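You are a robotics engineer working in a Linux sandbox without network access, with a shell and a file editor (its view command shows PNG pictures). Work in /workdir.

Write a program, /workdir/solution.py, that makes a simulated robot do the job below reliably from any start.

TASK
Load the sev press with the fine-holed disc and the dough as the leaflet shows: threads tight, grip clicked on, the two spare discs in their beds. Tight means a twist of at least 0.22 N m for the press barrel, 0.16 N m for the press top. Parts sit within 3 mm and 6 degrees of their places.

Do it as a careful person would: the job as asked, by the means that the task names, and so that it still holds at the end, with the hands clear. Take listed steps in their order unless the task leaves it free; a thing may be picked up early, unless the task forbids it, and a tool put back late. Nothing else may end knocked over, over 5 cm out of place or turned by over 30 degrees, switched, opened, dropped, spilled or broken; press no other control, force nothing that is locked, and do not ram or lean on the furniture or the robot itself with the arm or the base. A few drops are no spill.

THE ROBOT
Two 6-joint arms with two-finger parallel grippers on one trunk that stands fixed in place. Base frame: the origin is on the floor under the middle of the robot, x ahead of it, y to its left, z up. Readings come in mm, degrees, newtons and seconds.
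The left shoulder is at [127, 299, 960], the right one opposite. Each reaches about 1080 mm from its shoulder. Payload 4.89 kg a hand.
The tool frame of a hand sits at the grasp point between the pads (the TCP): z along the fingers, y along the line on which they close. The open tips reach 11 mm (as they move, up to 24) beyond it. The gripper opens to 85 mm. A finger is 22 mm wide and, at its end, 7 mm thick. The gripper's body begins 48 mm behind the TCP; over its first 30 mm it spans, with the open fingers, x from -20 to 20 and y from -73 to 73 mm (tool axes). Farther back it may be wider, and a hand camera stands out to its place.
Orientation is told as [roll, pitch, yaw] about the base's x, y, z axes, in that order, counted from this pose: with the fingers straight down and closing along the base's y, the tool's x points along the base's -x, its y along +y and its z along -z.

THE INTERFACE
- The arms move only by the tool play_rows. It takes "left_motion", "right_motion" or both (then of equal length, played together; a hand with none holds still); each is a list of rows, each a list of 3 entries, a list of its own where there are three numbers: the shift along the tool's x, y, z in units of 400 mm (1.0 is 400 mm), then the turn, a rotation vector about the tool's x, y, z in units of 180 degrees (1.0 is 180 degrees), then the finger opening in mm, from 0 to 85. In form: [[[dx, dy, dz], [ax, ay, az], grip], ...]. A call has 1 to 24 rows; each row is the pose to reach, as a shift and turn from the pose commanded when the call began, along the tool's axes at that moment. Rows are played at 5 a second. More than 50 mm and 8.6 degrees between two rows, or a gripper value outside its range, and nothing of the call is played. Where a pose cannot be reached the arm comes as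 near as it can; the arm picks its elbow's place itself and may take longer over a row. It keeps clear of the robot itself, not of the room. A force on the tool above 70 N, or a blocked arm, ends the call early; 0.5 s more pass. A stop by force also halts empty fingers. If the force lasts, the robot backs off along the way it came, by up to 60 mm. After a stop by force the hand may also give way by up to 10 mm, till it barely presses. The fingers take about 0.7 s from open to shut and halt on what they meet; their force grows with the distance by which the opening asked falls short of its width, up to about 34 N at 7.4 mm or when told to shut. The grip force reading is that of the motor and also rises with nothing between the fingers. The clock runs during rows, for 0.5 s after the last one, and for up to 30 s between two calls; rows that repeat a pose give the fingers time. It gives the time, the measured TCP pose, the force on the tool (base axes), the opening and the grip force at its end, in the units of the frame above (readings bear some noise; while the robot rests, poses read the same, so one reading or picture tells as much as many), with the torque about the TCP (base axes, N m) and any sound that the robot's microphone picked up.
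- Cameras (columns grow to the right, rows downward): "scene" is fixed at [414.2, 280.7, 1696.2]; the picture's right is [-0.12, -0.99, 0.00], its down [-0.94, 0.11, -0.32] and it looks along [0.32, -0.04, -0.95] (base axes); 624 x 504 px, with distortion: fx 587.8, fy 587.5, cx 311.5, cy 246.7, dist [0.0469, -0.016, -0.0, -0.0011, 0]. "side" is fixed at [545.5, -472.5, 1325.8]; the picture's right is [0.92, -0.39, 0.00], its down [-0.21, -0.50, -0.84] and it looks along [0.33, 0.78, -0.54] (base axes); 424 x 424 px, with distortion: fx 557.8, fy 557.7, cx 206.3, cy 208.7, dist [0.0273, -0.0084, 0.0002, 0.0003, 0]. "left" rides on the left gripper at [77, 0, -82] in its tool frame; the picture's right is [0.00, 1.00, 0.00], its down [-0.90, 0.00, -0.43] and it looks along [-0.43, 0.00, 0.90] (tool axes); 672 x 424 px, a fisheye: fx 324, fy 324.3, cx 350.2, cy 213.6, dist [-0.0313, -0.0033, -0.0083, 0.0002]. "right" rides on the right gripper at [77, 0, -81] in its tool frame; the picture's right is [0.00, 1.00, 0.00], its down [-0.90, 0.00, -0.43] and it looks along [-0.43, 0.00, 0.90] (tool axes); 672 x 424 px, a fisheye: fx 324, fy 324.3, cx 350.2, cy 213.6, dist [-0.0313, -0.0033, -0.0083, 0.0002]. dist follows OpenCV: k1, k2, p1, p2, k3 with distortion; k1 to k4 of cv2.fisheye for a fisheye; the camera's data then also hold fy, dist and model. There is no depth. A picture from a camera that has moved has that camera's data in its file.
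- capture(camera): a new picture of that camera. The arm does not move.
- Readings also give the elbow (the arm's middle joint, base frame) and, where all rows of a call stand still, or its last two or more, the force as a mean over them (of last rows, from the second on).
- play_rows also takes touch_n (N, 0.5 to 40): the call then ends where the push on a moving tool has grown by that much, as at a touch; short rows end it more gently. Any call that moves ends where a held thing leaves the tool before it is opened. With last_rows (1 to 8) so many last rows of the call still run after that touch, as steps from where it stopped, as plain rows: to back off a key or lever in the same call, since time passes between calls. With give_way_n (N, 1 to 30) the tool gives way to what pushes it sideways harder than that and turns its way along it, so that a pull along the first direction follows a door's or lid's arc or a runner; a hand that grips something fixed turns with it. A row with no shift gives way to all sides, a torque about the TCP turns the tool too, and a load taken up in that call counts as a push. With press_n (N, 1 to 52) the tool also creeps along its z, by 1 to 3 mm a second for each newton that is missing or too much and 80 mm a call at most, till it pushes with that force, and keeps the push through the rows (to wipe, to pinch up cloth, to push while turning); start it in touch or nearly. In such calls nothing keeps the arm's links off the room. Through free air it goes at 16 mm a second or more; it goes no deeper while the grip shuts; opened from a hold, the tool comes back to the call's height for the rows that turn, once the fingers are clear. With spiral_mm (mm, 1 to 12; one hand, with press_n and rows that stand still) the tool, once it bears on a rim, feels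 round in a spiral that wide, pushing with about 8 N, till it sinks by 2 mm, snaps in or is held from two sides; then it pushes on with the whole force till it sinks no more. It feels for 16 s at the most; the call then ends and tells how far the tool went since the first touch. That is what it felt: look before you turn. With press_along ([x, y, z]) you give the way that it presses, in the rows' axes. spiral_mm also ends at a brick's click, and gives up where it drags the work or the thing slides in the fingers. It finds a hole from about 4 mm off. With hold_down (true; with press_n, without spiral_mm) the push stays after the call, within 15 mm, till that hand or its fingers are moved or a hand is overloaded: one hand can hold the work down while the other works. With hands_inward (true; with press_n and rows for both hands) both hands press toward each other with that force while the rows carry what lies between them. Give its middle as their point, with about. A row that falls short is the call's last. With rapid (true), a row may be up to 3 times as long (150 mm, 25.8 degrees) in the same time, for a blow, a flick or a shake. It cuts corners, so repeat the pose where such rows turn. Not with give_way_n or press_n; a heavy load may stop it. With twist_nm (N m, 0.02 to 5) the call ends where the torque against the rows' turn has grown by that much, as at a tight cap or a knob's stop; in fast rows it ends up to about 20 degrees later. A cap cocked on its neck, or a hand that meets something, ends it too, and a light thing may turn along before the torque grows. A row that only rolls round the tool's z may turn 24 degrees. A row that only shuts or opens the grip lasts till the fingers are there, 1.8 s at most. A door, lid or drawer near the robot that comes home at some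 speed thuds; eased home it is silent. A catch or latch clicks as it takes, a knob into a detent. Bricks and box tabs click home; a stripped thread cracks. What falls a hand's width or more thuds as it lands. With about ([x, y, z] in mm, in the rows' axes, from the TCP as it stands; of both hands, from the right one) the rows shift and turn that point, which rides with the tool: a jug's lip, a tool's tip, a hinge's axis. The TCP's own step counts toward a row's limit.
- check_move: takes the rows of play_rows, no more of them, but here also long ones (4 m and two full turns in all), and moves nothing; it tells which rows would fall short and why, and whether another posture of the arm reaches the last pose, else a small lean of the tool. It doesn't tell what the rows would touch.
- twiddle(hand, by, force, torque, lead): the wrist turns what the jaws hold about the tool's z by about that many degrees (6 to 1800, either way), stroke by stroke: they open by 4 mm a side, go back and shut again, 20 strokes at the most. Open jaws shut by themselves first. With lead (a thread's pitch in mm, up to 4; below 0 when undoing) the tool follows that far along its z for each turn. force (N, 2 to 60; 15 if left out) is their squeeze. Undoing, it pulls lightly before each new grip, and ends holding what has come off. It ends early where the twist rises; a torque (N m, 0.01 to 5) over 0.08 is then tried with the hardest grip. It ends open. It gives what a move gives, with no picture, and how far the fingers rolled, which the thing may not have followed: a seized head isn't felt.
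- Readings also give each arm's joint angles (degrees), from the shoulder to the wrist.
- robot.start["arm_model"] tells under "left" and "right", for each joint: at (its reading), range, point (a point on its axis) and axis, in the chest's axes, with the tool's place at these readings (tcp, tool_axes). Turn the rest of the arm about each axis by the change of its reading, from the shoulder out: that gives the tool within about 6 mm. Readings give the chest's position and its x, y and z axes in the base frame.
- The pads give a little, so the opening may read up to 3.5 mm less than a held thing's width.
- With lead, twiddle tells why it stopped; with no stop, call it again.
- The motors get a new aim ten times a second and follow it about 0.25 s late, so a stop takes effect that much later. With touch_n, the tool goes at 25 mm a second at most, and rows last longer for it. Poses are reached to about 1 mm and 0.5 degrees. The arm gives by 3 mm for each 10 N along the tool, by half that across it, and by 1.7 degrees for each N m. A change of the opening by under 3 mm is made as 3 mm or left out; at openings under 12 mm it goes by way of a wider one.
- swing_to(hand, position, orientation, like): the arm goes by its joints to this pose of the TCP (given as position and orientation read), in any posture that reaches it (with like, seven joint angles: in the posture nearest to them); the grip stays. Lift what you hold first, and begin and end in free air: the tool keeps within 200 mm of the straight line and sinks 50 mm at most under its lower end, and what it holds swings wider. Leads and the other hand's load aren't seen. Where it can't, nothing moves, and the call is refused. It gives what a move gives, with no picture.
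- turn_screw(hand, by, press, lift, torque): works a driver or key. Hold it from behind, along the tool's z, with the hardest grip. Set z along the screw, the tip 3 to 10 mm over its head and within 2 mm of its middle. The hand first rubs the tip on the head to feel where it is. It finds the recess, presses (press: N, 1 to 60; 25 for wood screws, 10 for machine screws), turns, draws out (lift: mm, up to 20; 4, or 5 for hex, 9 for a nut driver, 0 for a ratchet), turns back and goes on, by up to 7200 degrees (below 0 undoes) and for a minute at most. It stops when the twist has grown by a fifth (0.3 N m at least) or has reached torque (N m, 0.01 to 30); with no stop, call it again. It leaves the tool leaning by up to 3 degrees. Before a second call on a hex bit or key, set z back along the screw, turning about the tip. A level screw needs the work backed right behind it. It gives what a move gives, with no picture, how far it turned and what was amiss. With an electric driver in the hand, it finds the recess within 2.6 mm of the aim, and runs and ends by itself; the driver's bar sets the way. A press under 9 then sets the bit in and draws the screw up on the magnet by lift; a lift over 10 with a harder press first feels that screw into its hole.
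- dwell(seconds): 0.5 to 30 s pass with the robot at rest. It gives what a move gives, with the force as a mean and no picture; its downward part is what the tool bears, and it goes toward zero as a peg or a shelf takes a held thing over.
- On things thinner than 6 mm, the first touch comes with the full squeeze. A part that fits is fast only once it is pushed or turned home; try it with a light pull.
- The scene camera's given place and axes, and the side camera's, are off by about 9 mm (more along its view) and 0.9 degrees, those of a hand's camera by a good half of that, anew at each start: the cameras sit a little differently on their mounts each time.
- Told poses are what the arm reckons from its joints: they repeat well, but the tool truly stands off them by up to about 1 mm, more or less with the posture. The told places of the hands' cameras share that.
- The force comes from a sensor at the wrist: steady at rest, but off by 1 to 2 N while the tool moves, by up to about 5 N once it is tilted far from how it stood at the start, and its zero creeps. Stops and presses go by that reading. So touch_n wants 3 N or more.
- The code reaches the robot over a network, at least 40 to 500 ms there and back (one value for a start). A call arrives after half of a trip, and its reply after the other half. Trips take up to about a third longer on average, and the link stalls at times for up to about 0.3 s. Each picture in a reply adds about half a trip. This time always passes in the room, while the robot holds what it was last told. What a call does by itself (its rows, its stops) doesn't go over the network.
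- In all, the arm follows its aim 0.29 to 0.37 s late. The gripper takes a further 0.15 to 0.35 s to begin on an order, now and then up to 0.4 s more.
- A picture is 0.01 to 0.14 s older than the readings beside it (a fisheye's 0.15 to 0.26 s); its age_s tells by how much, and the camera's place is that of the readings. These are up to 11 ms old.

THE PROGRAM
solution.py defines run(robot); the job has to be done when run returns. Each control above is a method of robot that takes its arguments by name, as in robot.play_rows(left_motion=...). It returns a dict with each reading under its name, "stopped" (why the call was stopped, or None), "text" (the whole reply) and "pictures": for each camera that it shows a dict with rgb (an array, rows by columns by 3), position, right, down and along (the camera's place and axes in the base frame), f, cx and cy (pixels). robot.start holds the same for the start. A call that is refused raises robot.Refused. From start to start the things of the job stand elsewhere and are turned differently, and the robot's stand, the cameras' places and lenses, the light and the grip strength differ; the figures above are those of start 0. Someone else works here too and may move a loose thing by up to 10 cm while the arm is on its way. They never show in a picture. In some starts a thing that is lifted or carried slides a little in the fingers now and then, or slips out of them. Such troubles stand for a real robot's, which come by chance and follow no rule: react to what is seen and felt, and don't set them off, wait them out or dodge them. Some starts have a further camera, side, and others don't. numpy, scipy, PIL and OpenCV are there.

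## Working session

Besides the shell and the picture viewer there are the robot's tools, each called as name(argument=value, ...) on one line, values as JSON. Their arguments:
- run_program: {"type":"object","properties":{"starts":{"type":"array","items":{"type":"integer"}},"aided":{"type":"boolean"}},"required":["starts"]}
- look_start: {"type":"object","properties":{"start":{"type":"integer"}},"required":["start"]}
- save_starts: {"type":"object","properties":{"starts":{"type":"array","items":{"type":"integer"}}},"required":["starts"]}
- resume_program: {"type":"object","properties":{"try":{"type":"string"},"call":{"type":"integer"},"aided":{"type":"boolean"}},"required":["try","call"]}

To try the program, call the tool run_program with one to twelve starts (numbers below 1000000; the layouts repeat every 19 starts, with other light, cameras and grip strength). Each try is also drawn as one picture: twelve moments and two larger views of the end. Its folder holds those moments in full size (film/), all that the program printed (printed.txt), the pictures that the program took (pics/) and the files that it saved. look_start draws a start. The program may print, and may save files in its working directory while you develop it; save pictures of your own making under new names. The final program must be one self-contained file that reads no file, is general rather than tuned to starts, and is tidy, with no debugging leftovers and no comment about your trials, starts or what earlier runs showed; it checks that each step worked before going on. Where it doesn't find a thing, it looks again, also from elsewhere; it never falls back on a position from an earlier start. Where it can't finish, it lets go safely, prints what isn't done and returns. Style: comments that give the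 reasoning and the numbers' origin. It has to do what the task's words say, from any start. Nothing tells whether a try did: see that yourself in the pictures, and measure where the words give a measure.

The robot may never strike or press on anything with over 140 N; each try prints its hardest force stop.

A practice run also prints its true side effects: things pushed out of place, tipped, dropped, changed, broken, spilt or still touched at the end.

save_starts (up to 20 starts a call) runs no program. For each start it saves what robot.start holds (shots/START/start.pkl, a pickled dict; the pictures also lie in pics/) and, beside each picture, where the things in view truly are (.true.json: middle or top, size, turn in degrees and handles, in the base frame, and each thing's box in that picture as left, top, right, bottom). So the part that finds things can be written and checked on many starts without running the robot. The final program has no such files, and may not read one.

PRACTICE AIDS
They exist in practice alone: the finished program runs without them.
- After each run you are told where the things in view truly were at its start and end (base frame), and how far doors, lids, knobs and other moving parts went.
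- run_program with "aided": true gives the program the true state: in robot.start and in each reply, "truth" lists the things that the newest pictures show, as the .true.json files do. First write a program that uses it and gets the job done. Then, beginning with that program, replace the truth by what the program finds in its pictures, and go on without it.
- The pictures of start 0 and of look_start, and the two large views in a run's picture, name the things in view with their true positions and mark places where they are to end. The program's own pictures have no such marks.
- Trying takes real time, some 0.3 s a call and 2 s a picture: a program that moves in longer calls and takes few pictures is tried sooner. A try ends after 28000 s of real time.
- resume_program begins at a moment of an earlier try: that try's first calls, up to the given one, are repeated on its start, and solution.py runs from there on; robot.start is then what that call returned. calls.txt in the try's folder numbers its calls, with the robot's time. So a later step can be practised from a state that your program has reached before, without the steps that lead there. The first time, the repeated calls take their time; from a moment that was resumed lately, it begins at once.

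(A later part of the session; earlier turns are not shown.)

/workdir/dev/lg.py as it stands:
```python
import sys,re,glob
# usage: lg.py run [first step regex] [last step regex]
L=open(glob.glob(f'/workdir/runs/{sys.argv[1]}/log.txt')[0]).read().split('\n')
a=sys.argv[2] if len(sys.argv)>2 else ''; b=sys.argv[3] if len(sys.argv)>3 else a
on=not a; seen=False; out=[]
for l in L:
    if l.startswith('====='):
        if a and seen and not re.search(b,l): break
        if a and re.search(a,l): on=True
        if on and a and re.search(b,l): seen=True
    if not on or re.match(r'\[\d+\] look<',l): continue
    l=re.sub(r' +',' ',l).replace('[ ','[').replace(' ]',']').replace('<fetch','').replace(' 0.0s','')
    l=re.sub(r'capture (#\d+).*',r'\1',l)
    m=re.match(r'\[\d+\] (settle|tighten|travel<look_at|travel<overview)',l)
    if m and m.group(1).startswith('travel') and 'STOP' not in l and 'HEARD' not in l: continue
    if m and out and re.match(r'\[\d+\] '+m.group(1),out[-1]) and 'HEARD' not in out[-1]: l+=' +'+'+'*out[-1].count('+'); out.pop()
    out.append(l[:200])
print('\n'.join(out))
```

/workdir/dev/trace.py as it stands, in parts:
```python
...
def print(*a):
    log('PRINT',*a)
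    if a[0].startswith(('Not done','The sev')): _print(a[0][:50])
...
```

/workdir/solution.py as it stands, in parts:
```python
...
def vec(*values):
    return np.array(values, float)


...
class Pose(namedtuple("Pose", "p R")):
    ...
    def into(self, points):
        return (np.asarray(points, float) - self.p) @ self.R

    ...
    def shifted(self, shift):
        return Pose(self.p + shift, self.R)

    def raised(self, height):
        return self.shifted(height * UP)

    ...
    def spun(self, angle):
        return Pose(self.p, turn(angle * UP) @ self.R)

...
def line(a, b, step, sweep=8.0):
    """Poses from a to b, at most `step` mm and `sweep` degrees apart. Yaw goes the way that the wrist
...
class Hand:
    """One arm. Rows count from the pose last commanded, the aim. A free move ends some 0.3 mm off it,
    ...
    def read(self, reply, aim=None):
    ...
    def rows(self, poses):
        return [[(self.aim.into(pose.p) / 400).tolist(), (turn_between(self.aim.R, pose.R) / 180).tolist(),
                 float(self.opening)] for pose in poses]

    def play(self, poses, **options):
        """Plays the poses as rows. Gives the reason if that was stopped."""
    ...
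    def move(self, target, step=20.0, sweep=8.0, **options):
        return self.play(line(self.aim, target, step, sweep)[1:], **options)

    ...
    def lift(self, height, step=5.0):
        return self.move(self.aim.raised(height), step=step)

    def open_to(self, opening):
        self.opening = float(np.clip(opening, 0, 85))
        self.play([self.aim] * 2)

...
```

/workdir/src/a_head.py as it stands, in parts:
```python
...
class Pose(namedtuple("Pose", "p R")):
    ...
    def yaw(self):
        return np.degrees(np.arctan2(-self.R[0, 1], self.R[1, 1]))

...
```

```bash
cd /workdir && cat src/h_*.py; cat dev/trace.py; cat dev/x6.py
```

```text
# ---------------------------------------------------------------- the job

# Heights above the ring's underside. Each thread first bears 6 mm (three turns) short of its seat.
THREAD_TRAVEL = 6.0
TOP_SKIRT, GRIP_SOCKET = 11.0, 12.5  # how far each goes over what it is put on
BARREL_SEAT = LIP_HEIGHT + DISC_HEIGHT
BARREL_RIM = BARREL_SEAT + BARREL_HEIGHT
PLUNGER_SEAT = BARREL_SEAT + DOUGH_HEIGHT
PLUNGER_LEFT_AT = PLUNGER_SEAT + 12  # clear of the dough, even if the rod has slid in the jaws
ROD_TIP = PLUNGER_SEAT + PLUNGER_HEIGHT
TOP_SEAT, GRIP_SEAT = BARREL_RIM - TOP_SKIRT, ROD_TIP - GRIP_SOCKET
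ROD_HOLD = TOP_SEAT + TOP_HEIGHT + 16  # where a 22 mm finger fits between top and grip
# Twice what counts as tight (0.22 and 0.16 N m), since the reading includes friction elsewhere.
BARREL_TORQUE, TOP_TORQUE = 0.5, 0.38

# `felt`: only the action can tell that it worked, by a torque or a click; the check then adds to that.
Step = namedtuple("Step", "name action check felt", defaults=(False,))


class Job(Worker):
    """The leaflet's steps. Each has an action, and a check that looks or feels whether it worked."""

    def __init__(self, robot):
        super().__init__(robot)
        self.right = Hand(robot, "right")
        self.barrel_end = None  # the one that points up, if that is known
        self.stand_home = None

    def in_stand(self, x, depth):
        return self.scene.poses["stand"] @ upright((x, 0, STAND_HEIGHT - depth))

    def in_press(self, height):
        return self.scene.poses["ring"].raised(height)

    def disc_seat(self, kind):
        """The disc's pose in its seat, and the height of the rim round it."""
        if kind in BED_X:
            return self.in_stand(BED_X[kind], BED_DEPTH), self.in_stand(0, 0).p[2]
        return self.in_press(LIP_HEIGHT), self.in_press(RING_HEIGHT).p[2]

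    # ---- checks

    def seat_views(self, part, seat):
        self.scene.points["seat"] = seat.of(surface(part))
        views = self.inspect(seat.p + body(part)[:, 2].max() * UP)
        del self.scene.points["seat"]
        return views

    def accept(self, part, pose):
        if part in self.loose:
            self.loose.remove(part)
            self.fitted.append(part)
        self.scene.note(part, pose)

    def check_seat(self, part, seat, buried=0.0, slack=2.2):
        """Sees that the part is at its seat's height, and takes the press's axis from it."""
        views, shape = self.seat_views(part, seat), above(part, buried)
        pose, match = fit(views, shape, search(views, shape, [seat], 3 + slack, ways=np.eye(3)), SHIFT)
        if match < 0.5 or abs(pose.p[2] - seat.p[2]) > slack:
            self.check_stand(views)
            raise Trouble(f"the {part.name} is not in its place")
        self.accept(part, pose.at_height(seat.p[2]))
        self.scene.note(RING, pose.at_height(self.scene.poses["ring"].p[2]))

    def check_disc(self, kind):
        """Feels that the disc lies flat in its seat. The bare seat is 2.4 mm lower; a disc that rides on
        the rim is 2 mm higher at its middle, and is nudged in."""
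        disc, (seat, rim) = DISCS[kind], self.disc_seat(kind)
        self.check_stand([self.look_from(Pose(seat.p + 75 * UP, tool_axes(0)), 10)])
        excess = self.feel_top(seat.p + DISC_HEIGHT * UP)
        if excess > 1.3:
            self.centre_disc(seat.at_height(rim).p)
            excess = self.feel_top(seat.p + DISC_HEIGHT * UP)
        self.hand.lift(25, step=8)
        if abs(excess) > 1.3:
            raise Trouble(f"the {disc.name} is not in its place")
        self.accept(disc, seat)
        if disc.period:
            self.align_disc(disc, seat)

    def check_dough(self):
        """Looks down the bore for the dough's upper end. The hand is beside it, which needs no more reach."""
        seat, axes = self.in_press(BARREL_SEAT), tool_axes(90)
        self.scene.points["seat"] = self.in_press(BARREL_RIM - 30).of(surface(DOUGH))  # it might have stuck
        view = self.look_from(Pose(self.in_press(BARREL_RIM + 45).p - CAMERA_PLACE[0] * axes[:, 0], axes), 10)
        del self.scene.points["seat"]
        _, match = locate([view], Part("dough's end", [circle(19.5, DOUGH_HEIGHT - 1)]), seat, 3)
        if match < 0.55:
            raise Trouble("the dough is not in its place")
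        self.accept(DOUGH, seat)

    # ---- actions

    def lay_disc(self, kind):
        """The jaws don't fit in a seat with the disc, so they stop over the rim and let it down from
        there. They open no wider than the seat, and so guide it."""
        hand, (seat, rim) = self.hand, self.disc_seat(kind)
        target = self.fetch(DISCS[kind], seat.at_height(rim + 2), 22)
        tool = self.tool_at(target).at_height(rim + tip_reach(hand.width))
        hand.move(tool.raised(5), step=5)
        hand.settle(tool.raised(1), self.in_hand.p, within=0.45)
        self.release(3.2)
        hand.lift(10)

    def centre_disc(self, point):
        """Shuts the jaws to the seat's width, just over its rim, along two ways."""
        hand = self.hand
        for yaw in (-45, 45):
            tool = Pose(point + (tip_reach(50) + 0.7) * UP, tool_axes(yaw))
            self.travel(tool.raised(25))
            hand.open_to(75)
            if not hand.move(tool, step=3, touch_n=3):
                hand.open_to(50)
                hand.open_to(56)

    def align_disc(self, disc, seat):
        """Turns a disc, with the fingertips on its face, till it lies like the pattern drawn in its bed."""
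        hand = self.hand
        for _ in range(3):
            view = self.look_from(Pose(seat.p + 50 * UP, tool_axes(0)), 10)
            read, pose, _ = read_disc(view, locate([view], disc, seat, 2)[0])
            error = wrap(pose.yaw - seat.yaw, disc.period)
            if read is not disc or abs(error) < 3.5:
                return
            self.feel_top(seat.p + DISC_HEIGHT * UP)
            hand.play([hand.aim] * 4, press_n=5)
            hand.move(hand.aim.spun(-error), sweep=2, press_n=5)
            hand.lift(25)

    def seat_ring(self):
        self.insert(self.fetch(RING, self.in_stand(POCKET_X, POCKET_DEPTH), 28), POCKET_DEPTH)
        self.release(10)

    def try_top_on_barrel(self):
        """Tries the top on the standing barrel, without turning it, and puts it back. On the barrel's
        upper end its thread bears; on the other end it sinks on."""
        barrel = self.confirm(BARREL, self.inspect(self.scene.poses["barrel"].p + BARREL_HEIGHT * UP))
        bearing = barrel.raised(BARREL_HEIGHT - TOP_SKIRT + THREAD_TRAVEL)
        short = self.insert(self.fetch(TOP, bearing, 22, DEEP_TOP_HOLD, [BARREL]), TOP_SKIRT - THREAD_TRAVEL)
        self.barrel_end = "upper" if short > -3 else "lower"
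        self.hand.lift(28, step=3)
        self.put_down(self.taken_from)

    def set_barrel(self):
        """The barrel's ends look alike and both fit the ring, but only one takes the top."""
        self.find(TOP)
        if is_lying(self.find(BARREL)):
            self.barrel_end = None
            self.stand_up(BARREL)
        if not self.barrel_end:
            self.try_top_on_barrel()
        if self.barrel_end == "lower":
            self.barrel_end = None
            self.turn_over(BARREL)
            self.barrel_end = "upper"
        bearing = BARREL_SEAT + THREAD_TRAVEL
        self.insert(self.fetch(BARREL, self.in_press(bearing), 25), RING_HEIGHT - bearing)
        self.release()

    def load_dough(self):
        # The rim would wedge the tips shut on the dough, so they stop 4 mm above it.
        depth = HOLDS["dough"].height - HOLDS["dough"].past - 7
        target = self.fetch(DOUGH, self.in_press(BARREL_RIM - depth), depth + 20)
        tips = self.tool_at(target).of(corners(hand_boxes(self.hand.width)))[..., 2].min()
        extra = self.in_press(BARREL_RIM + 7).p[2] - tips
        self.insert(target.raised(extra), depth - extra)
        self.release()

    def set_plunger(self):
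        """Two mm down the bore it becomes a push fit, of about 10 N."""
        target = self.fetch(PLUNGER, self.in_press(BARREL_RIM - 2), 22)
        self.insert(target, 3)
        self.hand.push_to(self.tool_at(target).p[2] + 2 - BARREL_RIM + PLUNGER_LEFT_AT, 25)
        self.release(28)

    def push_plunger(self):
        left_to_go = self.feel_top(self.in_press(PLUNGER_LEFT_AT + PLUNGER_HEIGHT).p) + PLUNGER_LEFT_AT - PLUNGER_SEAT
        self.hand.push_to(self.hand.pose.p[2] - left_to_go, 25)

    def set_top(self):
        to_tip = ROD_TIP - TOP_SEAT - THREAD_TRAVEL
        target = self.fetch(TOP, self.in_press(TOP_SEAT + THREAD_TRAVEL), to_tip + 16)
        self.insert(target.raised(to_tip - TOP_SKIRT - 10), 10)
        self.hand.lower_to(self.tool_at(target).p[2] + 9, step=4)
        self.insert(target, TOP_SKIRT - THREAD_TRAVEL)
        self.release()

    def set_grip(self):
        self.hand.snapped = False
        self.insert(self.fetch(GRIP, self.in_press(GRIP_SEAT), GRIP_SOCKET + 16), GRIP_SOCKET)
        self.release()

    def bring_stand_into_reach(self):
        """If the rod is beyond the right arm's reach, slides the stand nearer by the shortest free way."""
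        stand, rod = self.scene.poses["stand"], self.in_press(ROD_HOLD).p
        if right_hand_on(rod):
            return
        self.stand_home = self.stand_home or stand
        others = self.scene.obstacles(self.fitted)
        others = others[~over_stand(stand, others, 5)]
        for distance, way in itertools.product(range(8, 120, 4), [*stand.R.T[:2], *-stand.R.T[:2]]):
            if right_hand_on(rod + (distance - 6) * way) and not over_stand(stand, others - distance * way).any():
                self.push_stand(distance * way)
                return self.check_seat(GRIP, self.in_press(GRIP_SEAT))
        raise Trouble("the right hand cannot reach the rod")

    def return_stand(self):
        way_back = self.stand_home.p - self.scene.poses["stand"].p if self.stand_home else np.zeros(3)
        if norm(way_back) > 8:
            self.push_stand(way_back)
            self.check_seat(GRIP, self.in_press(GRIP_SEAT - 1))

    def click_grip(self):
        """The click takes more force than the plunger's fit and the dough bear, so the right hand holds
        the rod against it."""
        left, right = self.hand, self.right
        if left.snapped:
            return
        self.bring_stand_into_reach()
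        tool = right_hand_on(self.in_press(ROD_HOLD).p)
        if not tool:
            raise Trouble("the right hand cannot reach the rod")
        before, rest = tool.shifted(-70 * tool.R[:, 2]), right.aim
        self.feel_top(self.in_press(GRIP_SEAT + GRIP_HEIGHT).p)
        lowest = left.pose.p[2] - 7  # the plunger springs back by 5 mm, no more
        right.opening = 40
        try:
            if right.move(before, step=30, sweep=6) or right.move(tool, step=4, touch_n=8):
                raise Trouble("the right hand met something")
            right.open_to(0)
            if abs(right.width - HOLDS["plunger"].width) > 3:
                raise Trouble("the right hand missed the rod")
            while not left.snapped and left.pose.p[2] > lowest and left.force[2] < 50:
                self.squeeze_between_hands(2.3)
            self.squeeze_between_hands(-left.force[2])
        finally:
            right.open_to(40)
            left.lift(30)
            right.move(before, step=8)
            right.move(rest, step=30, sweep=6)
        if not left.snapped:
            raise Trouble("the grip does not click")

    def squeeze_between_hands(self, force):
        """Adds this force, the left hand down and the right up. An arm gives 0.65 mm a newton along its
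        tool and 0.24 across it, so the rod stays where it is."""
        left, right, shares = self.hand, self.right, force * vec(0.4, 0.8, 1, 1)
        reply = left.robot.play_rows(left_motion=left.rows([left.aim.raised(-0.65 * share) for share in shares]),
                                     right_motion=right.rows([right.aim.raised(0.24 * share) for share in shares]))
        left.read(reply)
        right.read(reply)

    # ---- the order

    def steps(self):
        def disc(kind):
            return lambda: self.lay_disc(kind), lambda: self.check_disc(kind)

        def at(part, height, **options):
            return lambda: self.check_seat(part, self.in_press(height), **options)

        return [
            Step("finding the stand", self.calibrate, lambda: None, True),
            Step("star disc into its bed", *disc("star")),
            Step("slotted disc into its bed", *disc("slotted")),
            Step("ring into the stand", self.seat_ring,
                 lambda: self.check_seat(RING, self.in_stand(POCKET_X, POCKET_DEPTH), POCKET_DEPTH)),
            Step("fine-holed disc into the ring", *disc("fine-holed")),
            Step("barrel into the ring", self.set_barrel, at(BARREL, BARREL_SEAT + THREAD_TRAVEL, buried=7)),
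            Step("barrel screwed tight", lambda: self.screw_on(BARREL, BARREL_TORQUE),
                 at(BARREL, BARREL_SEAT, buried=13), True),
            Step("dough into the barrel", self.load_dough, self.check_dough),
            Step("plunger into the barrel", self.set_plunger, at(PLUNGER, PLUNGER_LEFT_AT, buried=6, slack=11)),
            Step("plunger down onto the dough", self.push_plunger, at(PLUNGER, PLUNGER_SEAT, buried=6)),
            Step("top over the rod", self.set_top, at(TOP, TOP_SEAT + THREAD_TRAVEL)),
            Step("top screwed tight", lambda: self.screw_on(TOP, TOP_TORQUE), at(TOP, TOP_SEAT), True),
            Step("grip onto the rod", self.set_grip, at(GRIP, GRIP_SEAT)),
            Step("grip clicked on", self.click_grip, at(GRIP, GRIP_SEAT - 1), True),
            Step("stand back in its place", self.return_stand, lambda: None, True)]

    def goes_well(self, name, deed):
        try:
            deed()
        except (Trouble, self.hand.robot.Refused) as trouble:
            print(f"{name}: {trouble}")
            self.let_go()
            if isinstance(trouble, StandMoved):
                self.goes_well(name, self.refind_stand)
            return False
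        return True

    def attempt(self, step):
        """Up to eight tries. The check follows trouble too: a part may have slipped into its very seat."""
        for _ in range(8):
            if (self.goes_well(step.name, step.action) or not step.felt) and self.goes_well(step.name, step.check):
                return True
        return False


def run(robot):
    job = Job(robot)
    job.right.move(Pose(vec(480, -330, 1080), tool_axes(0)), step=40)  # beside its shoulder, out of the way
    steps = job.steps()
    while steps and job.attempt(steps[0]):
        steps.pop(0)
    with contextlib.suppress(Trouble):
        job.travel(Pose(vec(600, 400, job.scene.table + 300), tool_axes(0)))
    print("Not done: " + "; ".join(step.name for step in steps) if steps else "The sev press is loaded.")


# ======== development tracer (not part of the final program)
import pickle,traceback,sys,time
np.set_printoptions(precision=1,suppress=True,linewidth=250)
LOG=open('log.txt','w'); _print=print
def log(*a): _print(*a,file=LOG,flush=True)
def print(*a):
    log('PRINT',*a)
    if a[0].startswith(('Not done','The sev')): _print(a[0][:50])
TN={'ring':'six-sided ring','barrel':'press barrel','dough':'potato dough roll','top':'press top','grip':'wooden palm grip','stand':'sev press stand'}
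def fmt(x):
    if isinstance(x,Pose): return '<%s y%.1f t%.1f>'%(x.p,x.yaw,x.tilt)
    if isinstance(x,Part): return x.name
    if isinstance(x,Grasp): return 'G(%d,%d,%d)'%(x.yaw,x.lean,x.flipped)
    if isinstance(x,(float,np.floating)): return '%.2f'%x
    if isinstance(x,tuple): return '('+' '.join(map(fmt,x))+')'
    if isinstance(x,dict): return ' '.join('%s %.2f'%(k[:7],v) for k,v in x.items())
    if isinstance(x,list): return '[%d]'%len(x)
    if isinstance(x,(View,Worker,Scene,Hand)) or callable(x): return ''
    return str(x)
class Spy:
    def __init__(s,robot):
        s._r=robot; s.start=robot.start; s.Refused=robot.Refused; s.D=[]; s.last=robot.start; s.n=0; s.T={}
    def __getattr__(s,k):
        def f(**kw):
            r=getattr(s._r,k)(**kw); s.n+=1
            fr=sys._getframe(1); names=[]
            while fr and len(names)<7: names.append(fr.f_code.co_name); fr=fr.f_back
            who='<'.join([n for n in names if n not in('play','move','w','<lambda>','attempt')][:2])
            if k=='capture':
                T={t['name']:t for t in r.get('truth') or []}
                pic=dict(r['pictures'][kw['camera']]); pic['png']=cv2.imencode('.png',np.asarray(pic.pop('rgb'),np.uint8))[1]
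                J=JOB[0]
                s.D.append(dict(n=s.n,who=who,cam=kw['camera'],pic=pic,read={a:b for a,b in s.last.items() if a.startswith('left')},truth=T,mount=J.hand.mount.copy(),held=J.held and J.held.name,in_hand=J.in_hand and tuple(J.in_hand),poses={a:tuple(b) for a,b in J.scene.poses.items()},step=STEP[0]))
                log('[%d] capture #%d'%(s.n,len(s.D)-1),who)
                for n,t in T.items():
                    o=s.T.get(n)
                    if 'shirt' not in n and o and (norm(vec(*o['centre'])-t['centre'])>1.8 or abs(o['tilt']-t['tilt'])>1): log('      TRUE',n,t['centre'],t['yaw'],t['tilt'],t['foot_top_z']); s.T[n]=t
                    s.T.setdefault(n,t)
            elif 'left_position' in r:
                s.last=r
                if 'right_motion' in kw: log('   R',vec(*r['right_position']),'F',vec(*r['right_ft_force']),'w',r['right_grip_width'],r['right_grip_force'],'elbow',r['right_joint angles'][3])
                log('[%d]'%s.n,who,vec(*r['left_position']),vec(*r['left_orientation']),'F',vec(*r['left_ft_force']),'T',r['left_wrist_torque'][2],'w',r['left_grip_width'],r['left_grip_force'],('HEARD '+str(r['heard'])) if r.get('heard') else '',('touch' if 'changed by as much' in r['stopped'] else 'STOP '+r['stopped']) if r.get('stopped') else '')
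            return r
        return f
JOB=[None]; STEP=['']; QUIET=[0]
def traced(f,name,quiet=False):
    def w(*a,**k):
        if a and isinstance(a[0],Worker): JOB[0]=a[0]
        if name=='attempt': STEP[0]=a[1].name; log('=====',a[1].name,'t=%.0f'%a[0].hand.robot.last['time'])
        t=time.process_time(); QUIET[0]+=quiet
        try: r=f(*a,**k)
        finally: QUIET[0]-=quiet
        if name=='slid_to':
            if r is not a[3]: log('   SLID',a[1].name,r.p-a[3].p,turn_between(a[3].R,r.R))
        elif name=='stray_spots': log('   strays',r)
        elif not QUIET[0] and name!='attempt': log('   >',name,' '.join(fmt(x) for x in a if not(isinstance(x,np.ndarray) and x.ndim>1)),'->',fmt(r),'%.1fs'%(time.process_time()-t))
        if name=='update':
            for n,p in a[0].poses.items(): log('        ',n,fmt(p))
        if name=='calibrate': log('   mount',a[0].hand.mount.round(2).tolist())
        return r
    return w
for _c,_ns in ((Job,'attempt calibrate plan try_top_on_barrel insert screw_on feel_top push_stand'),):
    for _n in _ns.split():
        if hasattr(_c,_n): setattr(_c,_n,traced(getattr(_c,_n),_n,_n=='check_hold'))
Scene.update=traced(Scene.update,'update',True)
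for _n,_q in (('fit',0),('locate',1),('find_stand',1),('read_disc',0),('slid_to',1),('locate_anyhow',1),('stray_spots',1),('calibrate_roughly',1)): globals()[_n]=traced(globals()[_n],_n,_q)
_run=run
def run(robot):
    robot=Spy(robot)
    try: _run(robot)
    except Exception: log(traceback.format_exc()); _print(traceback.format_exc()[-700:])
    pickle.dump(robot.D,open('D.pkl','wb'))
def run(robot):
    h=Hand(robot,'left'); home=h.pose; rng=np.random.default_rng()
    F=open('out.txt','w')
    def go(poses,w):
        h.opening=w; r=robot.play_rows(left_motion=h.rows(poses)); h.read(r,poses[-1]); dt=r['time']-go.t; go.t=r['time']
        return '(%.1f)%.1f/%.1f%s '%(dt,h.width,h.squeeze,'STOP' if h.stopped else '')
    go.t=0
    for i in range(21):
        dz=(0,-10,-19)[i%3]; w=(38.6,38,37.5)[i//3%3]
        h.opening=58; h.move(home.spun(rng.uniform(-80,80)).raised(dz),sweep=8); z=h.aim
        go([z,z],43)
        s='%3d %.1f '%(dz,w)+go([z],w); f=[]
        for k in range(3): go([z],w); f.append(h.squeeze)
        s+='f=%.1f ^'%np.mean(f)+go([z.raised(k) for k in (1,2,4,6,6,6,6,6)],w)
        T={t['name']:t for t in robot.capture(camera='left').get('truth') or []}
        s+=str(T['potato dough roll']['centre'])
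        go([z.raised(3),z.raised(1)],w)
        print(s,file=F,flush=True)
        h.open_to(58)
```

```bash
cd /workdir && cat > dev/x7.py <<'EOF'


def run(robot):
    h=Hand(robot,'left'); home=h.pose; rng=np.random.default_rng()
    F=open('out.txt','w')
    def go(poses,w):
        h.opening=w; r=robot.play_rows(left_motion=h.rows(poses)); h.read(r,poses[-1])
        return '%.1f/%.1f%s '%(h.width,h.squeeze,'STOP' if h.stopped else '')
    def truth():
        T={t['name']:t for t in robot.capture(camera='left').get('truth') or []}
        return T.get('potato dough roll')
    t0=truth(); c0=vec(*t0['centre'])
    for i in range(10):
        w=(37.4,37.1)[i%2]
        h.opening=58; h.move(home.spun(rng.uniform(-60,60)),sweep=8); z=h.aim
        s='%.1f: '%w
        for k in range(12):
            go([z,z],(43,41,47)[k%3])
            s+='['+go([z]*3,w); s+=go([z]*8,w)
            if h.stopped: s+=go([z]*8,w)
            s+=']'
            if h.width<36.9 and not h.stopped: break
        h.lift(12); h.move(z.raised(60),step=20)
        t=truth(); a=h.pose.into(t['centre']); s+=' up %s %.1f/%.1f'%(a.round(1),h.width,h.squeeze)
        far=z.raised(130).shifted(vec(-60,20,0)).spun(50)
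        h.play(line(h.aim,z.raised(130),20)[1:]+line(z.raised(130),far,28)+line(far,z.raised(130),28)+line(z.raised(130),z.raised(20),20))
        t=truth(); a=h.pose.into(t['centre']); s+=' carried %s %.1f/%.1f %s tilt %s size %s'%(a.round(1),h.width,h.squeeze,h.stopped,t['tilt'],t.get('size'))
        print(s,file=F,flush=True)
        if t['tilt']>20: break
        h.move(z.raised(20-(t['centre'][2]-c0[2])),step=4)
        h.open_to(58)
        t=truth(); home=home.shifted((vec(*t['centre'])-c0)*(1,1,0)); c0=vec(*t['centre'])
EOF
cat src/[a-h]_*.py dev/x7.py > solution.py; cat runs/057*/out.txt | head -30
```

```text
  0 38.6 (1.4)38.9/0.9 f=0.9 ^(2.4)38.5/1.4 [622.0, 165.0, 774.0]
-10 38.6 (1.7)38.9/0.6 f=0.7 ^(2.0)38.9/0.4STOP [622.0, 165.0, 770.0]
-19 38.6 (1.1)39.2/0.6 f=0.8 ^(2.4)38.9/0.1 [622.0, 165.0, 770.0]
  0 38.0 (1.4)38.5/1.0 f=0.9 ^(1.2)38.5/0.9STOP [622.0, 165.0, 770.0]
-10 38.0 (1.9)38.5/0.0STOP f=0.5 ^(2.4)38.9/0.5 [621.0, 165.0, 770.0]
-19 38.0 (1.8)38.2/0.9 f=0.9 ^(2.4)38.2/0.3 [622.0, 165.0, 776.0]
  0 37.5 (1.6)36.7/1.9 f=1.8 ^(2.4)36.7/1.5 [621.0, 165.0, 776.0]
-10 37.5 (1.3)38.2/0.9 f=1.0 ^(2.3)38.2/0.9 [622.0, 164.0, 776.0]
-19 37.5 (1.9)38.2/0.0STOP f=0.7 ^(2.4)38.2/0.2 [621.0, 165.0, 770.0]
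  0 38.6 (1.4)38.5/0.7 f=0.6 ^(2.4)38.5/1.0 [622.0, 165.0, 770.0]
-10 38.6 (1.4)38.9/0.5 f=0.7 ^(2.4)38.9/1.1 [622.0, 165.0, 773.0]
-19 38.6 (1.2)39.2/0.9 f=0.3 ^(2.3)39.2/0.4 [622.0, 165.0, 770.0]
  0 38.0 (1.2)38.5/1.0 f=0.8 ^(2.4)38.5/0.6STOP [622.0, 165.0, 770.0]
-10 38.0 (1.6)37.1/1.5 f=1.2 ^(2.3)37.1/1.2 [621.0, 165.0, 776.0]
-19 38.0 (1.2)38.5/0.1 f=0.1 ^(2.3)38.5/0.0 [621.0, 165.0, 770.0]
  0 37.5 (1.4)37.4/0.5 f=0.9 ^(2.4)37.4/0.8 [621.0, 165.0, 770.0]
-10 37.5 (1.4)37.4/1.2 f=0.8 ^(1.3)37.4/1.2STOP [621.0, 165.0, 770.0]
-19 37.5 (2.0)37.4/0.3STOP f=0.3 ^(2.4)37.1/1.1 [621.0, 166.0, 770.0]
  0 38.6 (1.1)38.5/0.0 f=0.0 ^(2.3)38.5/0.1 [621.0, 166.0, 770.0]
-10 38.6 (1.4)38.5/0.4 f=0.6 ^(2.3)38.5/0.0 [621.0, 165.0, 770.0]
-19 38.6 (1.7)38.9/0.6 f=0.8 ^(2.1)38.5/0.4STOP [621.0, 165.0, 770.0]
```

resume_program(try="052_start22", call=302, aided=true)

```text
start 22: the program ran to its end; ended at 1055 s after 272 calls; force stops 0; side effects: none; picture: runs/058_start22/film.png
truly, at the start (base frame, mm): sev press stand middle [834.0, 268.0, 754.0], turned 123.0 degrees; six-sided ring middle [661.0, 347.0, 749.0], turned -37.0 degrees; fine-holed disc middle [692.0, 185.0, 761.0], turned -90.0 degrees; potato dough roll middle [622.0, 165.0, 770.0], turned 66.0 degrees; plunger middle [909.0, 440.0, 795.0], turned 72.0 degrees; star disc middle [692.0, 107.0, 761.0], turned -90.0 degrees; slotted disc middle [692.0, 263.0, 761.0], turned -90.0 degrees; press barrel middle [716.0, 479.0, 765.0], turned -107.0 degrees; press top middle [836.0, 464.0, 753.0], turned -92.0 degrees; wooden palm grip middle [739.0, -2.0, 759.0], turned 75.0 degrees; disc board middle [692.0, 185.0, 750.0], turned -90.0 degrees; steel saucer middle [857.0,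 50.0, 745.0], turned 180.0 degrees; folded blue t-shirt middle [825.0, -178.0, 771.0], turned -89.0 degrees; folded blue t-shirt middle [823.0, -175.0, 750.0], turned -91.0 degrees
truly, at the end (base frame, mm): sev press stand middle [853.0, 218.0, 754.0], turned 123.0 degrees; six-sided ring middle [886.0, 167.0, 770.0], turned -1.0 degrees; potato dough roll middle [617.0, 166.0, 770.0], turned 73.0 degrees; plunger middle [909.0, 440.0, 795.0], turned 72.0 degrees; star disc middle [850.0, 226.0, 765.0], turned -118.0 degrees; slotted disc middle [816.0, 276.0, 765.0], turned -58.0 degrees; press barrel middle [886.0, 167.0, 820.0], turned 173.0 degrees; press top middle [836.0, 465.0, 753.0], turned -92.0 degrees; wooden palm grip middle [739.0, -2.0, 759.0], turned 75.0 degrees; disc board middle [692.0, 185.0, 750.0], turned -90.0 degrees; steel saucer middle [857.0, 50.0, 745.0], turned 180.0 degrees; folded blue t-shirt middle [823.0, -175.0, 750.0], turned -91.0 degrees; folded blue t-shirt middle [825.0, -178.0, 771.0], turned -89.0 degrees; sev press leaflet middle [1063.0, 226.0, 873.0], turned -90.0 degrees
```

```bash
cd /workdir && cat runs/058*/out.txt
```

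```text
37.4: [38.2/1.4 38.2/1.1 ][37.1/1.6 37.1/2.0 ][36.7/2.2 36.7/1.5 ] up [-0.6 -0.1 30.7] 36.7/1.7 carried [-0.2  0.1 30.8] 36.7/1.6 None tilt 0 size [41.0, 39.0, 60.0]
37.1: [37.1/2.0 37.1/1.8 ][37.4/1.6 37.4/1.6 ][36.7/2.2 37.1/1.5 ][37.4/1.9 37.4/2.3 ][36.0/1.6 36.0/2.8 ] up [ 0.3  0.1 30.1] 36.0/1.9 carried [ 0.2  1.1 30.7] 36.0/2.0 None tilt 0 size [41.0, 39.0, 60.0]
37.4: [37.1/1.8 37.1/1.5 ][37.4/0.9 38.2/1.2 ][36.7/2.3 36.7/1.8 ] up [ 0.1  0.4 31. ] 36.7/1.8 carried [ 0.7  0.3 30.9] 36.7/1.5 None tilt 0 size [41.0, 39.0, 60.0]
37.1: [36.0/1.3 36.0/1.3 ] up [ 0.9 -0.3 31. ] 36.0/1.7 carried [ 0.3  0.2 35.8] 36.0/1.3 None tilt 0 size [41.0, 39.0, 60.0]
37.4: [37.4/0.9 37.4/1.6 ][37.4/0.8 38.2/0.5 ][37.4/0.4STOP 38.2/0.6 ][38.2/0.2 38.2/0.6 ][38.2/0.0 38.2/0.4 ][37.1/0.4 37.1/0.8 ][37.4/0.4 37.4/0.5 ][37.4/0.7 37.4/0.6 ][38.2/0.7 38.2/0.7 ][38.2/0.0 38.2/0.5 ][38.2/0.0 38.2/0.7 ][38.2/0.1 38.2/0.0 ] up [-0.3  0.  91. ] 38.2/0.0 carried [-0.   0.5 51.2] 38.2/0.0 None tilt 0 size [41.0, 39.0, 60.0]
37.1: [37.1/0.6 37.1/0.8 ][47.2/0.1STOP 37.4/0.6 ][37.4/0.0STOP 37.4/0.4 ][38.2/1.3 37.4/0.8 ][37.1/0.7 37.1/0.8 ][37.1/0.8 37.1/0.8 ][37.4/0.6 37.4/0.4 ][37.4/0.5 37.4/1.2 ][38.2/0.3 37.4/0.1 ][37.1/0.2 37.1/1.1 ][37.4/0.5 37.1/0.6 ][37.4/1.0 37.4/1.1 ] up [ 0.3  0.4 91. ] 37.1/0.1 carried [ 0.5  0.4 51. ] 37.1/0.1 None tilt 0 size [41.0, 39.0, 60.0]
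37.4: [37.4/1.3 37.4/1.3 ][38.2/1.2 38.2/1.2 ][36.7/1.5 36.7/1.6 ] up [-0.2 -0.  31. ] 36.7/1.5 carried [-1.1  0.3 31. ] 36.7/1.4 None tilt 0 size [41.0, 39.0, 60.0]
37.1: [37.1/1.0 37.1/1.2 ][37.4/0.9 37.4/1.5 ][36.4/1.7 36.4/1.4 ] up [-0.9  0.6 30.7] 36.4/0.7 carried [-0.6  0.3 31.9] 36.4/1.2 None tilt 0 size [41.0, 39.0, 60.0]
37.4: [37.4/1.1 37.4/1.3 ][38.2/1.2 38.2/1.4 ][36.7/2.0 36.7/2.1 ] up [ 0.2  0.6 31. ] 36.7/1.7 carried [ 0.3  0.4 31.6] 36.7/1.7 None tilt 0 size [41.0, 39.0, 60.0]
37.1: [38.2/0.3 38.2/0.0 ][37.1/0.7 37.1/0.8 ][37.1/1.4 37.1/0.9 ][37.4/0.9 37.4/0.9 ][37.4/0.5 37.4/1.0 ][38.2/0.9 38.2/0.4 ][37.1/0.6 37.1/0.9 ][37.4/1.1 37.4/0.8 ][37.4/0.6 37.4/0.1 ][37.4/0.6 37.4/0.3 ][37.1/0.9 37.1/0.8 ][37.4/0.7 37.1/0.1 ] up [ 0.4  0.8 91.1] 36.7/0.0 carried [ 0.1  0.9 51.4] 36.7/0.1 None tilt 0 size [41.0, 39.0, 60.0]
```

```bash
cd /workdir
mkdir -p old/src3 && cp src/*.py old/src3/; cat dev/drop.py dev/lib.py dev/ed.py dev/rs.py dev/ev.py; for s in 20 25; do python3 dev/lg.py 053_start$s "slotted" | grep -v "travel<" | cut -c1-170 | tail -32; done
```

```text
# ======== practice only: lets go of parts at random points of a carry
RNG=np.random.default_rng(); DROPS={}; P_DROP=0.6
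_play=Hand.play
def play(self,poses,**o):
    J=JOB[0]; who=sys._getframe(2).f_code.co_name
    if J and J.held and who=='carry' and len(poses)>5 and DROPS.get((STEP[0],J.held.name),0)<1 and RNG.random()<P_DROP*(0.5 if 'barrel into' in STEP[0] else 1):
        DROPS[STEP[0],J.held.name]=1
        _play(self,poses[:RNG.integers(1,len(poses)-1)])
        log('   DROP',J.held.name,fmt(self.pose@J.in_hand))
        keep=self.opening; self.open_to(self.width+12); self.open_to(keep)
        self.stopped='dropped'; return self.stopped
    return _play(self,poses,**o)
Hand.play=play
import glob,pickle,sys,json
for f in sorted(glob.glob('/workdir/src/[a-y]_*.py')): exec(compile(open(f).read(),f,'exec'))
np.set_printoptions(precision=2,suppress=True,linewidth=170)
def overlay(view,items,centre=None,half=80,size=400):
    c=view.project(items[0][1].of(np.vstack(items[0][0].solids or [r[0] for r in items[0][0].recesses]).mean(0)) if centre is None else centre); s=size/(2*half)
    M=np.array([[s,0,size/2-s*c[0]],[0,s,size/2-s*c[1]]])
    im=cv2.warpAffine((view.rgb*(.6+.4*view.usable[...,None]))[...,::-1].astype(np.uint8),M,(size,size),flags=cv2.INTER_CUBIC)
    for (part,pose),col in zip(items,itertools.cycle([(255,0,0),(0,0,255),(0,160,0)])):
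        for u in view.project(view.outline(part,pose,4)[0]): cv2.circle(im,tuple(np.round((M@[*u,1])*16).astype(int)),16,col,-1,cv2.LINE_AA,4)
    return im[::-1,::-1].copy()
def sheet(name,ims,c=4):
    ims=list(ims)
    while len(ims)%c: ims.append(np.zeros_like(ims[0]))
    cv2.imwrite(name,np.vstack([np.hstack(ims[i:i+c]) for i in range(0,len(ims),c)]))
def toolof(d):
    r=d['read']; return Pose(vec(*r['left_position']),Rotation.from_euler('xyz',r['left_orientation'],degrees=True).as_matrix()@FINGERS_DOWN)
def mount0(D): return np.r_[np.zeros(6),np.mean([toolof(d).of(CAMERA_PLACE)-d['pic']['position'] for d in D if d['cam']=='left'],0)]
def mkview(d,mount=None):
    if 'png' in d['pic']: d['pic']['rgb']=cv2.imdecode(d['pic'].pop('png'),1)
    if mount is None: mount=d['mount'].copy()
    if d['cam']!='left': return View(d['pic'],np.zeros(9))
    tool=toolof(d); v=View(d['pic'],mount)
    for b in hand_boxes(d['read']['left_grip_width']): v.hide(tool.of(list(itertools.product(*b.T))))
    return v
def tpose(t):
    if t['tilt']>45:
        R=turn(t['yaw']*UP)@turn(vec(0,90,0)); return Pose(vec(*t['centre'])-52.5*R[:,2],R)
    return upright([*t['centre'][:2],t['foot_top_z'][0]],t['yaw'])
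def load(run): return pickle.load(open(glob.glob(f'/workdir/runs/{run}*/D.pkl')[0],'rb'))
def shapefit(sets,make,x,fr=SLIDE_SPIN):
    def cost(x):
        part=make(*x); r=[]
        for vs,g in sets:
            p,m=fit(vs,part,g,fr,(2,2))
            for v in vs:
                X,n=v.outline(part,p); u=v.project(X); mi,h=v.nearest_edges(u,n,2.5); k=(sample(v.usable,u[None])[0]>.99); r+=list(np.where(h>5,mi,2)[k])
        return np.mean(np.log1p((np.array(r)/.5)**2))
    x=np.array(x,float); best=cost(x); b0=best
    for st in (.8,.4,.2,.1):
        for _ in range(3):
            for i in range(len(x)):
                for s in (st,-st):
                    y=x.copy(); y[i]+=s; c=cost(y)
                    if c<best: best,x=c,y; break
    print(x,round(b0,3),round(best,3)); return x
def loadk(k): return pickle.load(open(glob.glob(f'/workdir/runs/01[78]_start{k}/D.pkl')[0],'rb'))
def alltruth(D):
    T={}
    for d in D: T.update(d['truth'])
    return T

PARTS={p.name:p for p in [STAND,*DISCS.values(),RING,BARREL,DOUGH,PLUNGER,TOP,GRIP]}
TN={'ring':'six-sided ring','barrel':'press barrel','dough':'potato dough roll','top':'press top','grip':'wooden palm grip','stand':'sev press stand'}
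def sub(path,a,b,n=1):
    path='/workdir/src/'+path+'.py' if '/' not in path else path
    s=open(path).read(); assert s.count(a)>=1,(path,a); open(path,'w').write(s.replace(a,b,n))
def between(path,a,b,new):
    path='/workdir/src/'+path+'.py' if '/' not in path else path
    s=open(path).read(); i=s.index(a); j=s.index(b,i) if b else len(s); open(path,'w').write(s[:i]+new+s[j:])
# usage: rs.py RUN CALL STEP [experiment]: builds a solution.py that goes on from that step
import sys,pickle,os,numpy as np
run,call,step=sys.argv[1],int(sys.argv[2]),sys.argv[3]
D=[d for d in pickle.load(open(f'/workdir/runs/{run}/D.pkl','rb')) if d['n']<=call][-1]
os.system('sh /workdir/dev/build.sh dbg')
poses={k:(np.asarray(p).tolist(),np.asarray(R).tolist()) for k,(p,R) in D['poses'].items()}
stub=f'''
def resumed(robot):
    job=Job(robot); JOB[0]=job
    job.hand.mount[:]={D['mount'].tolist()}; job.hand.frame_offsets=[job.hand.mount[6:].copy()]*20
    poses={poses}
    parts={{p.name:p for p in job.loose+[STAND,LEAFLET]}}
    for k,(p,R) in poses.items(): job.scene.note(parts[k],Pose(np.array(p),np.array(R)))
    job.scene.table=poses['stand'][0][2]
    for p in list(job.loose):
        if p.name in poses and over_stand(job.scene.poses['stand'],job.scene.poses[p.name].p): job.loose.remove(p); job.fitted.append(p)
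    steps=job.steps()
    while {step!r} not in steps[0].name: steps.pop(0)
    return job,steps
def _run(robot):
    job,steps=resumed(robot)
    while steps and job.attempt(steps[0]): steps.pop(0)
    print('left',[s.name for s in steps])
'''
if len(sys.argv)>4: stub+=open(f'/workdir/dev/{sys.argv[4]}.py').read()
open('/workdir/solution.py','a').write(stub)
# usage: ev.py RUN... : only the events of each step that had trouble
import sys,re
for run in sys.argv[1:]:
    print('#',run); L=open(f'/workdir/runs/{run}/log.txt').read()
    for s in L.split('=====')[1:]:
        if not re.search(r'PRINT (?!The sev)|Traceback|SLID',s): continue
        print('==',s.split('\n')[0]); last=None; n=''; want=None; seen=set()
        for l in s.split('\n')[1:]:
            m=re.match(r'\[(\d+)\]',l); n=m.group(1) if m else n
            l=re.sub(r' +',' ',l).replace('[ ','[').replace(' ]',']').strip()
            if 'held thing left' in l and l[0]=='[' or l.startswith('DROP'): want=3
            if l.startswith('> plan'): want=0
            if l.startswith('PRINT'): l='! '+l.split(': ',1)[-1][:60]
            if re.match(r'! the .* is not in its place',l) and last and last[0] in '!T' or 'did not arrive (dropped' in l: last='!'; continue
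            if l[:1]=='!' or re.match(r'DROP|SLID|> locate_anyhow|Traceback|File|\w*Error',l) or (l.startswith('TRUE') and want):
                if l.startswith('TRUE'): want-=1
                if l in seen and l[0]!='!': continue
                if l!=last: print(' ',n,l[:130].replace('.0,',',').replace('.0]',']'))
                last=l; seen.add(l)
 > feel_top [829.5 226.5 766.1] -> 0.00
[92] lift<check_disc [829.5 226. 815.6] [0. -0.1 -0.2] F [0.4 -0.3 -0.8] T -0.01 w 0.0 31.1 
[95] #17
 > locate [1] slotted disc <[829.5 226.5 763.7] y-91.0 t0.0> 2 -> (<[829.4 225.8 763.7] y-91.0 t0.0> 0.95)
 > read_disc <[829.4 225.8 763.7] y-91.0 t0.0> -> (slotted disc <[829.4 225.8 763.7] y-99.0 t0.0> 0.90) 0.1s
[97] open_to<feel_top [830. 226.8 822.5] [0. -0.1 0.2] F [0.3 0.2 -0.4] T -0.01 w 0.0 29.6 
[98] feel_top<align_disc [830.3 226.8 796.5] [0. -0.1 0.2] F [0.8 -0.2 0.1] T 0.0 w 0.0 29.8 
[99] lower_to<feel_top [829.9 226.7 790.5] [0. -0.1 0.2] F [0.5 -0.3 -0.3] T 0.0 w 0.0 29.5 touch
 > feel_top [829.5 226.5 766.1] -> 0.00
[100] align_disc<check_disc [830. 226.7 790.3] [0. -0.1 0.2] F [-0.6 -0.1 5.4] T 0.0 w 0.0 28.8 
[101] align_disc<check_disc [829.9 226.6 790.3] [0.3 0. 7.9] F [0.4 -0.8 5.4] T -0.03 w 0.0 28.5 
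[102] lift<align_disc [830. 226.8 813.1] [0.3 0.2 8.] F [0.3 -0.3 -0.9] T -0.01 w 0.0 29.7 
[105] #18
 > locate [1] slotted disc <[829.5 226.5 763.7] y-91.0 t0.0> 2 -> (<[829.6 225.9 763.7] y-91.0 t0.0> 1.00)
 > read_disc <[829.6 225.9 763.7] y-91.0 t0.0> -> (slotted disc <[829.6 225.9 763.7] y-98.0 t0.0> 0.90) 0.1s
[107] open_to<feel_top [828.6 226.2 822.3] [-0.2 0. 0.] F [0.4 0. -0.3] T -0.02 w 0.0 30.7 
[108] feel_top<align_disc [829.4 226.4 796.7] [-0.2 0. 0.] F [0.5 -0.2 -0.5] T -0.01 w 0.0 30.8 
[109] lower_to<feel_top [829.2 226. 790.4] [-0.2 0. 0.] F [0.7 -0.1 0.9] T 0.0 w 0.0 28.7 touch
 > feel_top [829.5 226.5 766.1] -> -0.10
[110] align_disc<check_disc [829.2 226. 790.3] [-0.2 -0.1 0.] F [-0.7 0.2 5.9] T 0.03 w 0.0 28.8 
[111] align_disc<check_disc [829.6 226.1 790.3] [-0.2 -0.2 7.1] F [-0.3 0.9 6.] T -0.03 w 0.0 28.9 
[112] lift<align_disc [829.8 225.9 813.] [-0.2 -0.2 7.1] F [0.7 0.3 -0.8] T -0.01 w 0.0 31.1 
[115] #19
 > locate [1] slotted disc <[829.5 226.5 763.7] y-91.0 t0.0> 2 -> (<[829.7 225.8 763.7] y-91.0 t0.0> 0.97)
 > read_disc <[829.7 225.8 763.7] y-91.0 t0.0> -> (slotted disc <[829.7 225.8 763.7] y-98.0 t0.0> 0.89) 0.1s
[117] open_to<feel_top [828.8 226.4 822.4] [-0.1 0.1 0.1] F [0.5 0.1 -0.3] T -0.01 w 0.0 27.6 
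[118] feel_top<align_disc [829.4 226.4 796.2] [-0.1 0.2 0.1] F [0.7 0.1 -0.5] T 0.0 w 0.0 27.8 
[119] lower_to<feel_top [829.3 226.5 790.5] [-0.1 0.1 0.1] F [0.4 0.3 0.3] T 0.0 w 0.0 29.1 touch
 > feel_top [829.5 226.5 766.1] -> 0.00
[120] align_disc<check_disc [829.4 226.5 790.4] [0. 0.1 0.1] F [-0.9 0.3 5.6] T -0.01 w 0.0 28.9 
[121] align_disc<check_disc [828.9 226.6 790.4] [-0.1 -0.1 6.7] F [-0.1 0. 3.7] T -0.03 w 0.0 28.1 
[122] lift<align_disc [829.5 226.5 813.2] [0. 0. 6.8] F [0.7 -0.1 -0.5] T -0.01 w 0.0 28.1 
 > feel_top [880.1 173. 766.] -> 0.10
[127] lift<check_disc [880.3 173.1 815.4] [-0.2 0.2 0.] F [-0.3 0.1 0.1] T -0.02 w 0.0 23.0 
[130] #25
 > locate [1] slotted disc <[880.1 173. 763.6] y-80.3 t0.0> 2 -> (<[880.6 173.4 763.6] y-80.3 t0.0> 1.00)
 > read_disc <[880.6 173.4 763.6] y-80.3 t0.0> -> (slotted disc <[880.6 173.4 763.6] y-90.3 t0.0> 0.86) 0.1s
[132] open_to<feel_top [879.4 173.3 822.3] [0.2 -0.1 0.] F [-0.1 0.1 -0.2] T -0.01 w 0.0 16.4 
[133] feel_top<align_disc [879.4 173.1 796.4] [0.2 -0.1 0.] F [-0.3 0.2 0.1] T 0.0 w 0.0 16.7 
[134] lower_to<feel_top [879.7 172.9 790.6] [0.2 -0.1 0.] F [-0.2 0.1 1.2] T 0.0 w 0.0 19.0 touch
 > feel_top [880.1 173. 766.] -> 0.20
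[135] align_disc<check_disc [879.7 172.9 790.6] [0.2 -0.1 0.] F [-1.5 0.5 5.8] T -0.02 w 0.0 19.9 
[136] align_disc<check_disc [879.9 173. 790.6] [0.3 -0.3 9.7] F [-0.8 1.8 5.7] T -0.03 w 0.0 19.1 
[137] lift<align_disc [879.2 173.1 813.] [0.2 -0.2 9.8] F [-0.2 0.3 -0.4] T 0.0 w 0.0 16.3 
[140] #26
 > locate [1] slotted disc <[880.1 173. 763.6] y-80.3 t0.0> 2 -> (<[880.8 173.1 763.6] y-80.3 t0.0> 0.97)
 > read_disc <[880.8 173.1 763.6] y-80.3 t0.0> -> (slotted disc <[880.8 173.1 763.6] y-89.3 t0.0> 0.87) 0.1s
[142] open_to<feel_top [880.6 173. 822.] [-0.2 0.2 0.2] F [-0.3 -0.1 -0.3] T -0.02 w 0.0 22.5 
[143] feel_top<align_disc [880.4 173.1 796.1] [-0.2 0.2 0.2] F [0. 0.5 0.8] T 0.01 w 0.0 22.2 
[144] lower_to<feel_top [880.4 172.7 790.7] [-0.1 0.1 0.2] F [-0.3 0. 0.8] T 0.01 w 0.0 19.0 touch
 > feel_top [880.1 173. 766.] -> 0.30
[145] align_disc<check_disc [880.4 172.7 790.7] [-0.1 0.1 0.2] F [-1.3 0.5 4.1] T -0.01 w 0.0 18.9 
[146] align_disc<check_disc [880.8 172.8 790.7] [-0.2 -0.2 9.] F [0. -0.1 5.2] T -0.04 w 0.0 19.1 
[147] lift<align_disc [880.8 173. 812.9] [-0.2 -0.1 9.] F [-0.3 0.2 -0.5] T -0.01 w 0.0 21.7 
[150] #27
 > locate [1] slotted disc <[880.1 173. 763.6] y-80.3 t0.0> 2 -> (<[880.8 173.1 763.6] y-80.3 t0.0> 0.98)
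 > read_disc <[880.8 173.1 763.6] y-80.3 t0.0> -> (slotted disc <[880.8 173.1 763.6] y-89.3 t0.0> 0.86) 0.1s
[152] open_to<feel_top [880.1 173.1 822.8] [0. 0.2 0.] F [-0.2 0.2 -0.4] T -0.01 w 0.0 23.4 
[153] feel_top<align_disc [880.1 172.8 796.6] [0. 0.2 0.] F [-0.4 0.5 0.1] T -0.01 w 0.0 23.5 
[154] lower_to<feel_top [880. 172.8 790.6] [0. 0.2 0.] F [0.1 -0.2 0.8] T 0.01 w 0.0 19.2 touch
 > feel_top [880.1 173. 766.] -> 0.20
[155] align_disc<check_disc [879.9 172.8 790.6] [0. 0.1 0.] F [-1.4 0.6 6.1] T 0.01 w 0.0 19.1 
[156] align_disc<check_disc [880.5 172.9 790.6] [0. -0.1 9.] F [-1.1 0.4 4.] T -0.02 w 0.0 18.6 
[157] lift<align_disc [880.1 173. 812.9] [0. 0. 9.1] F [-0.2 0.3 0.1] T -0.02 w 0.0 23.3 
```

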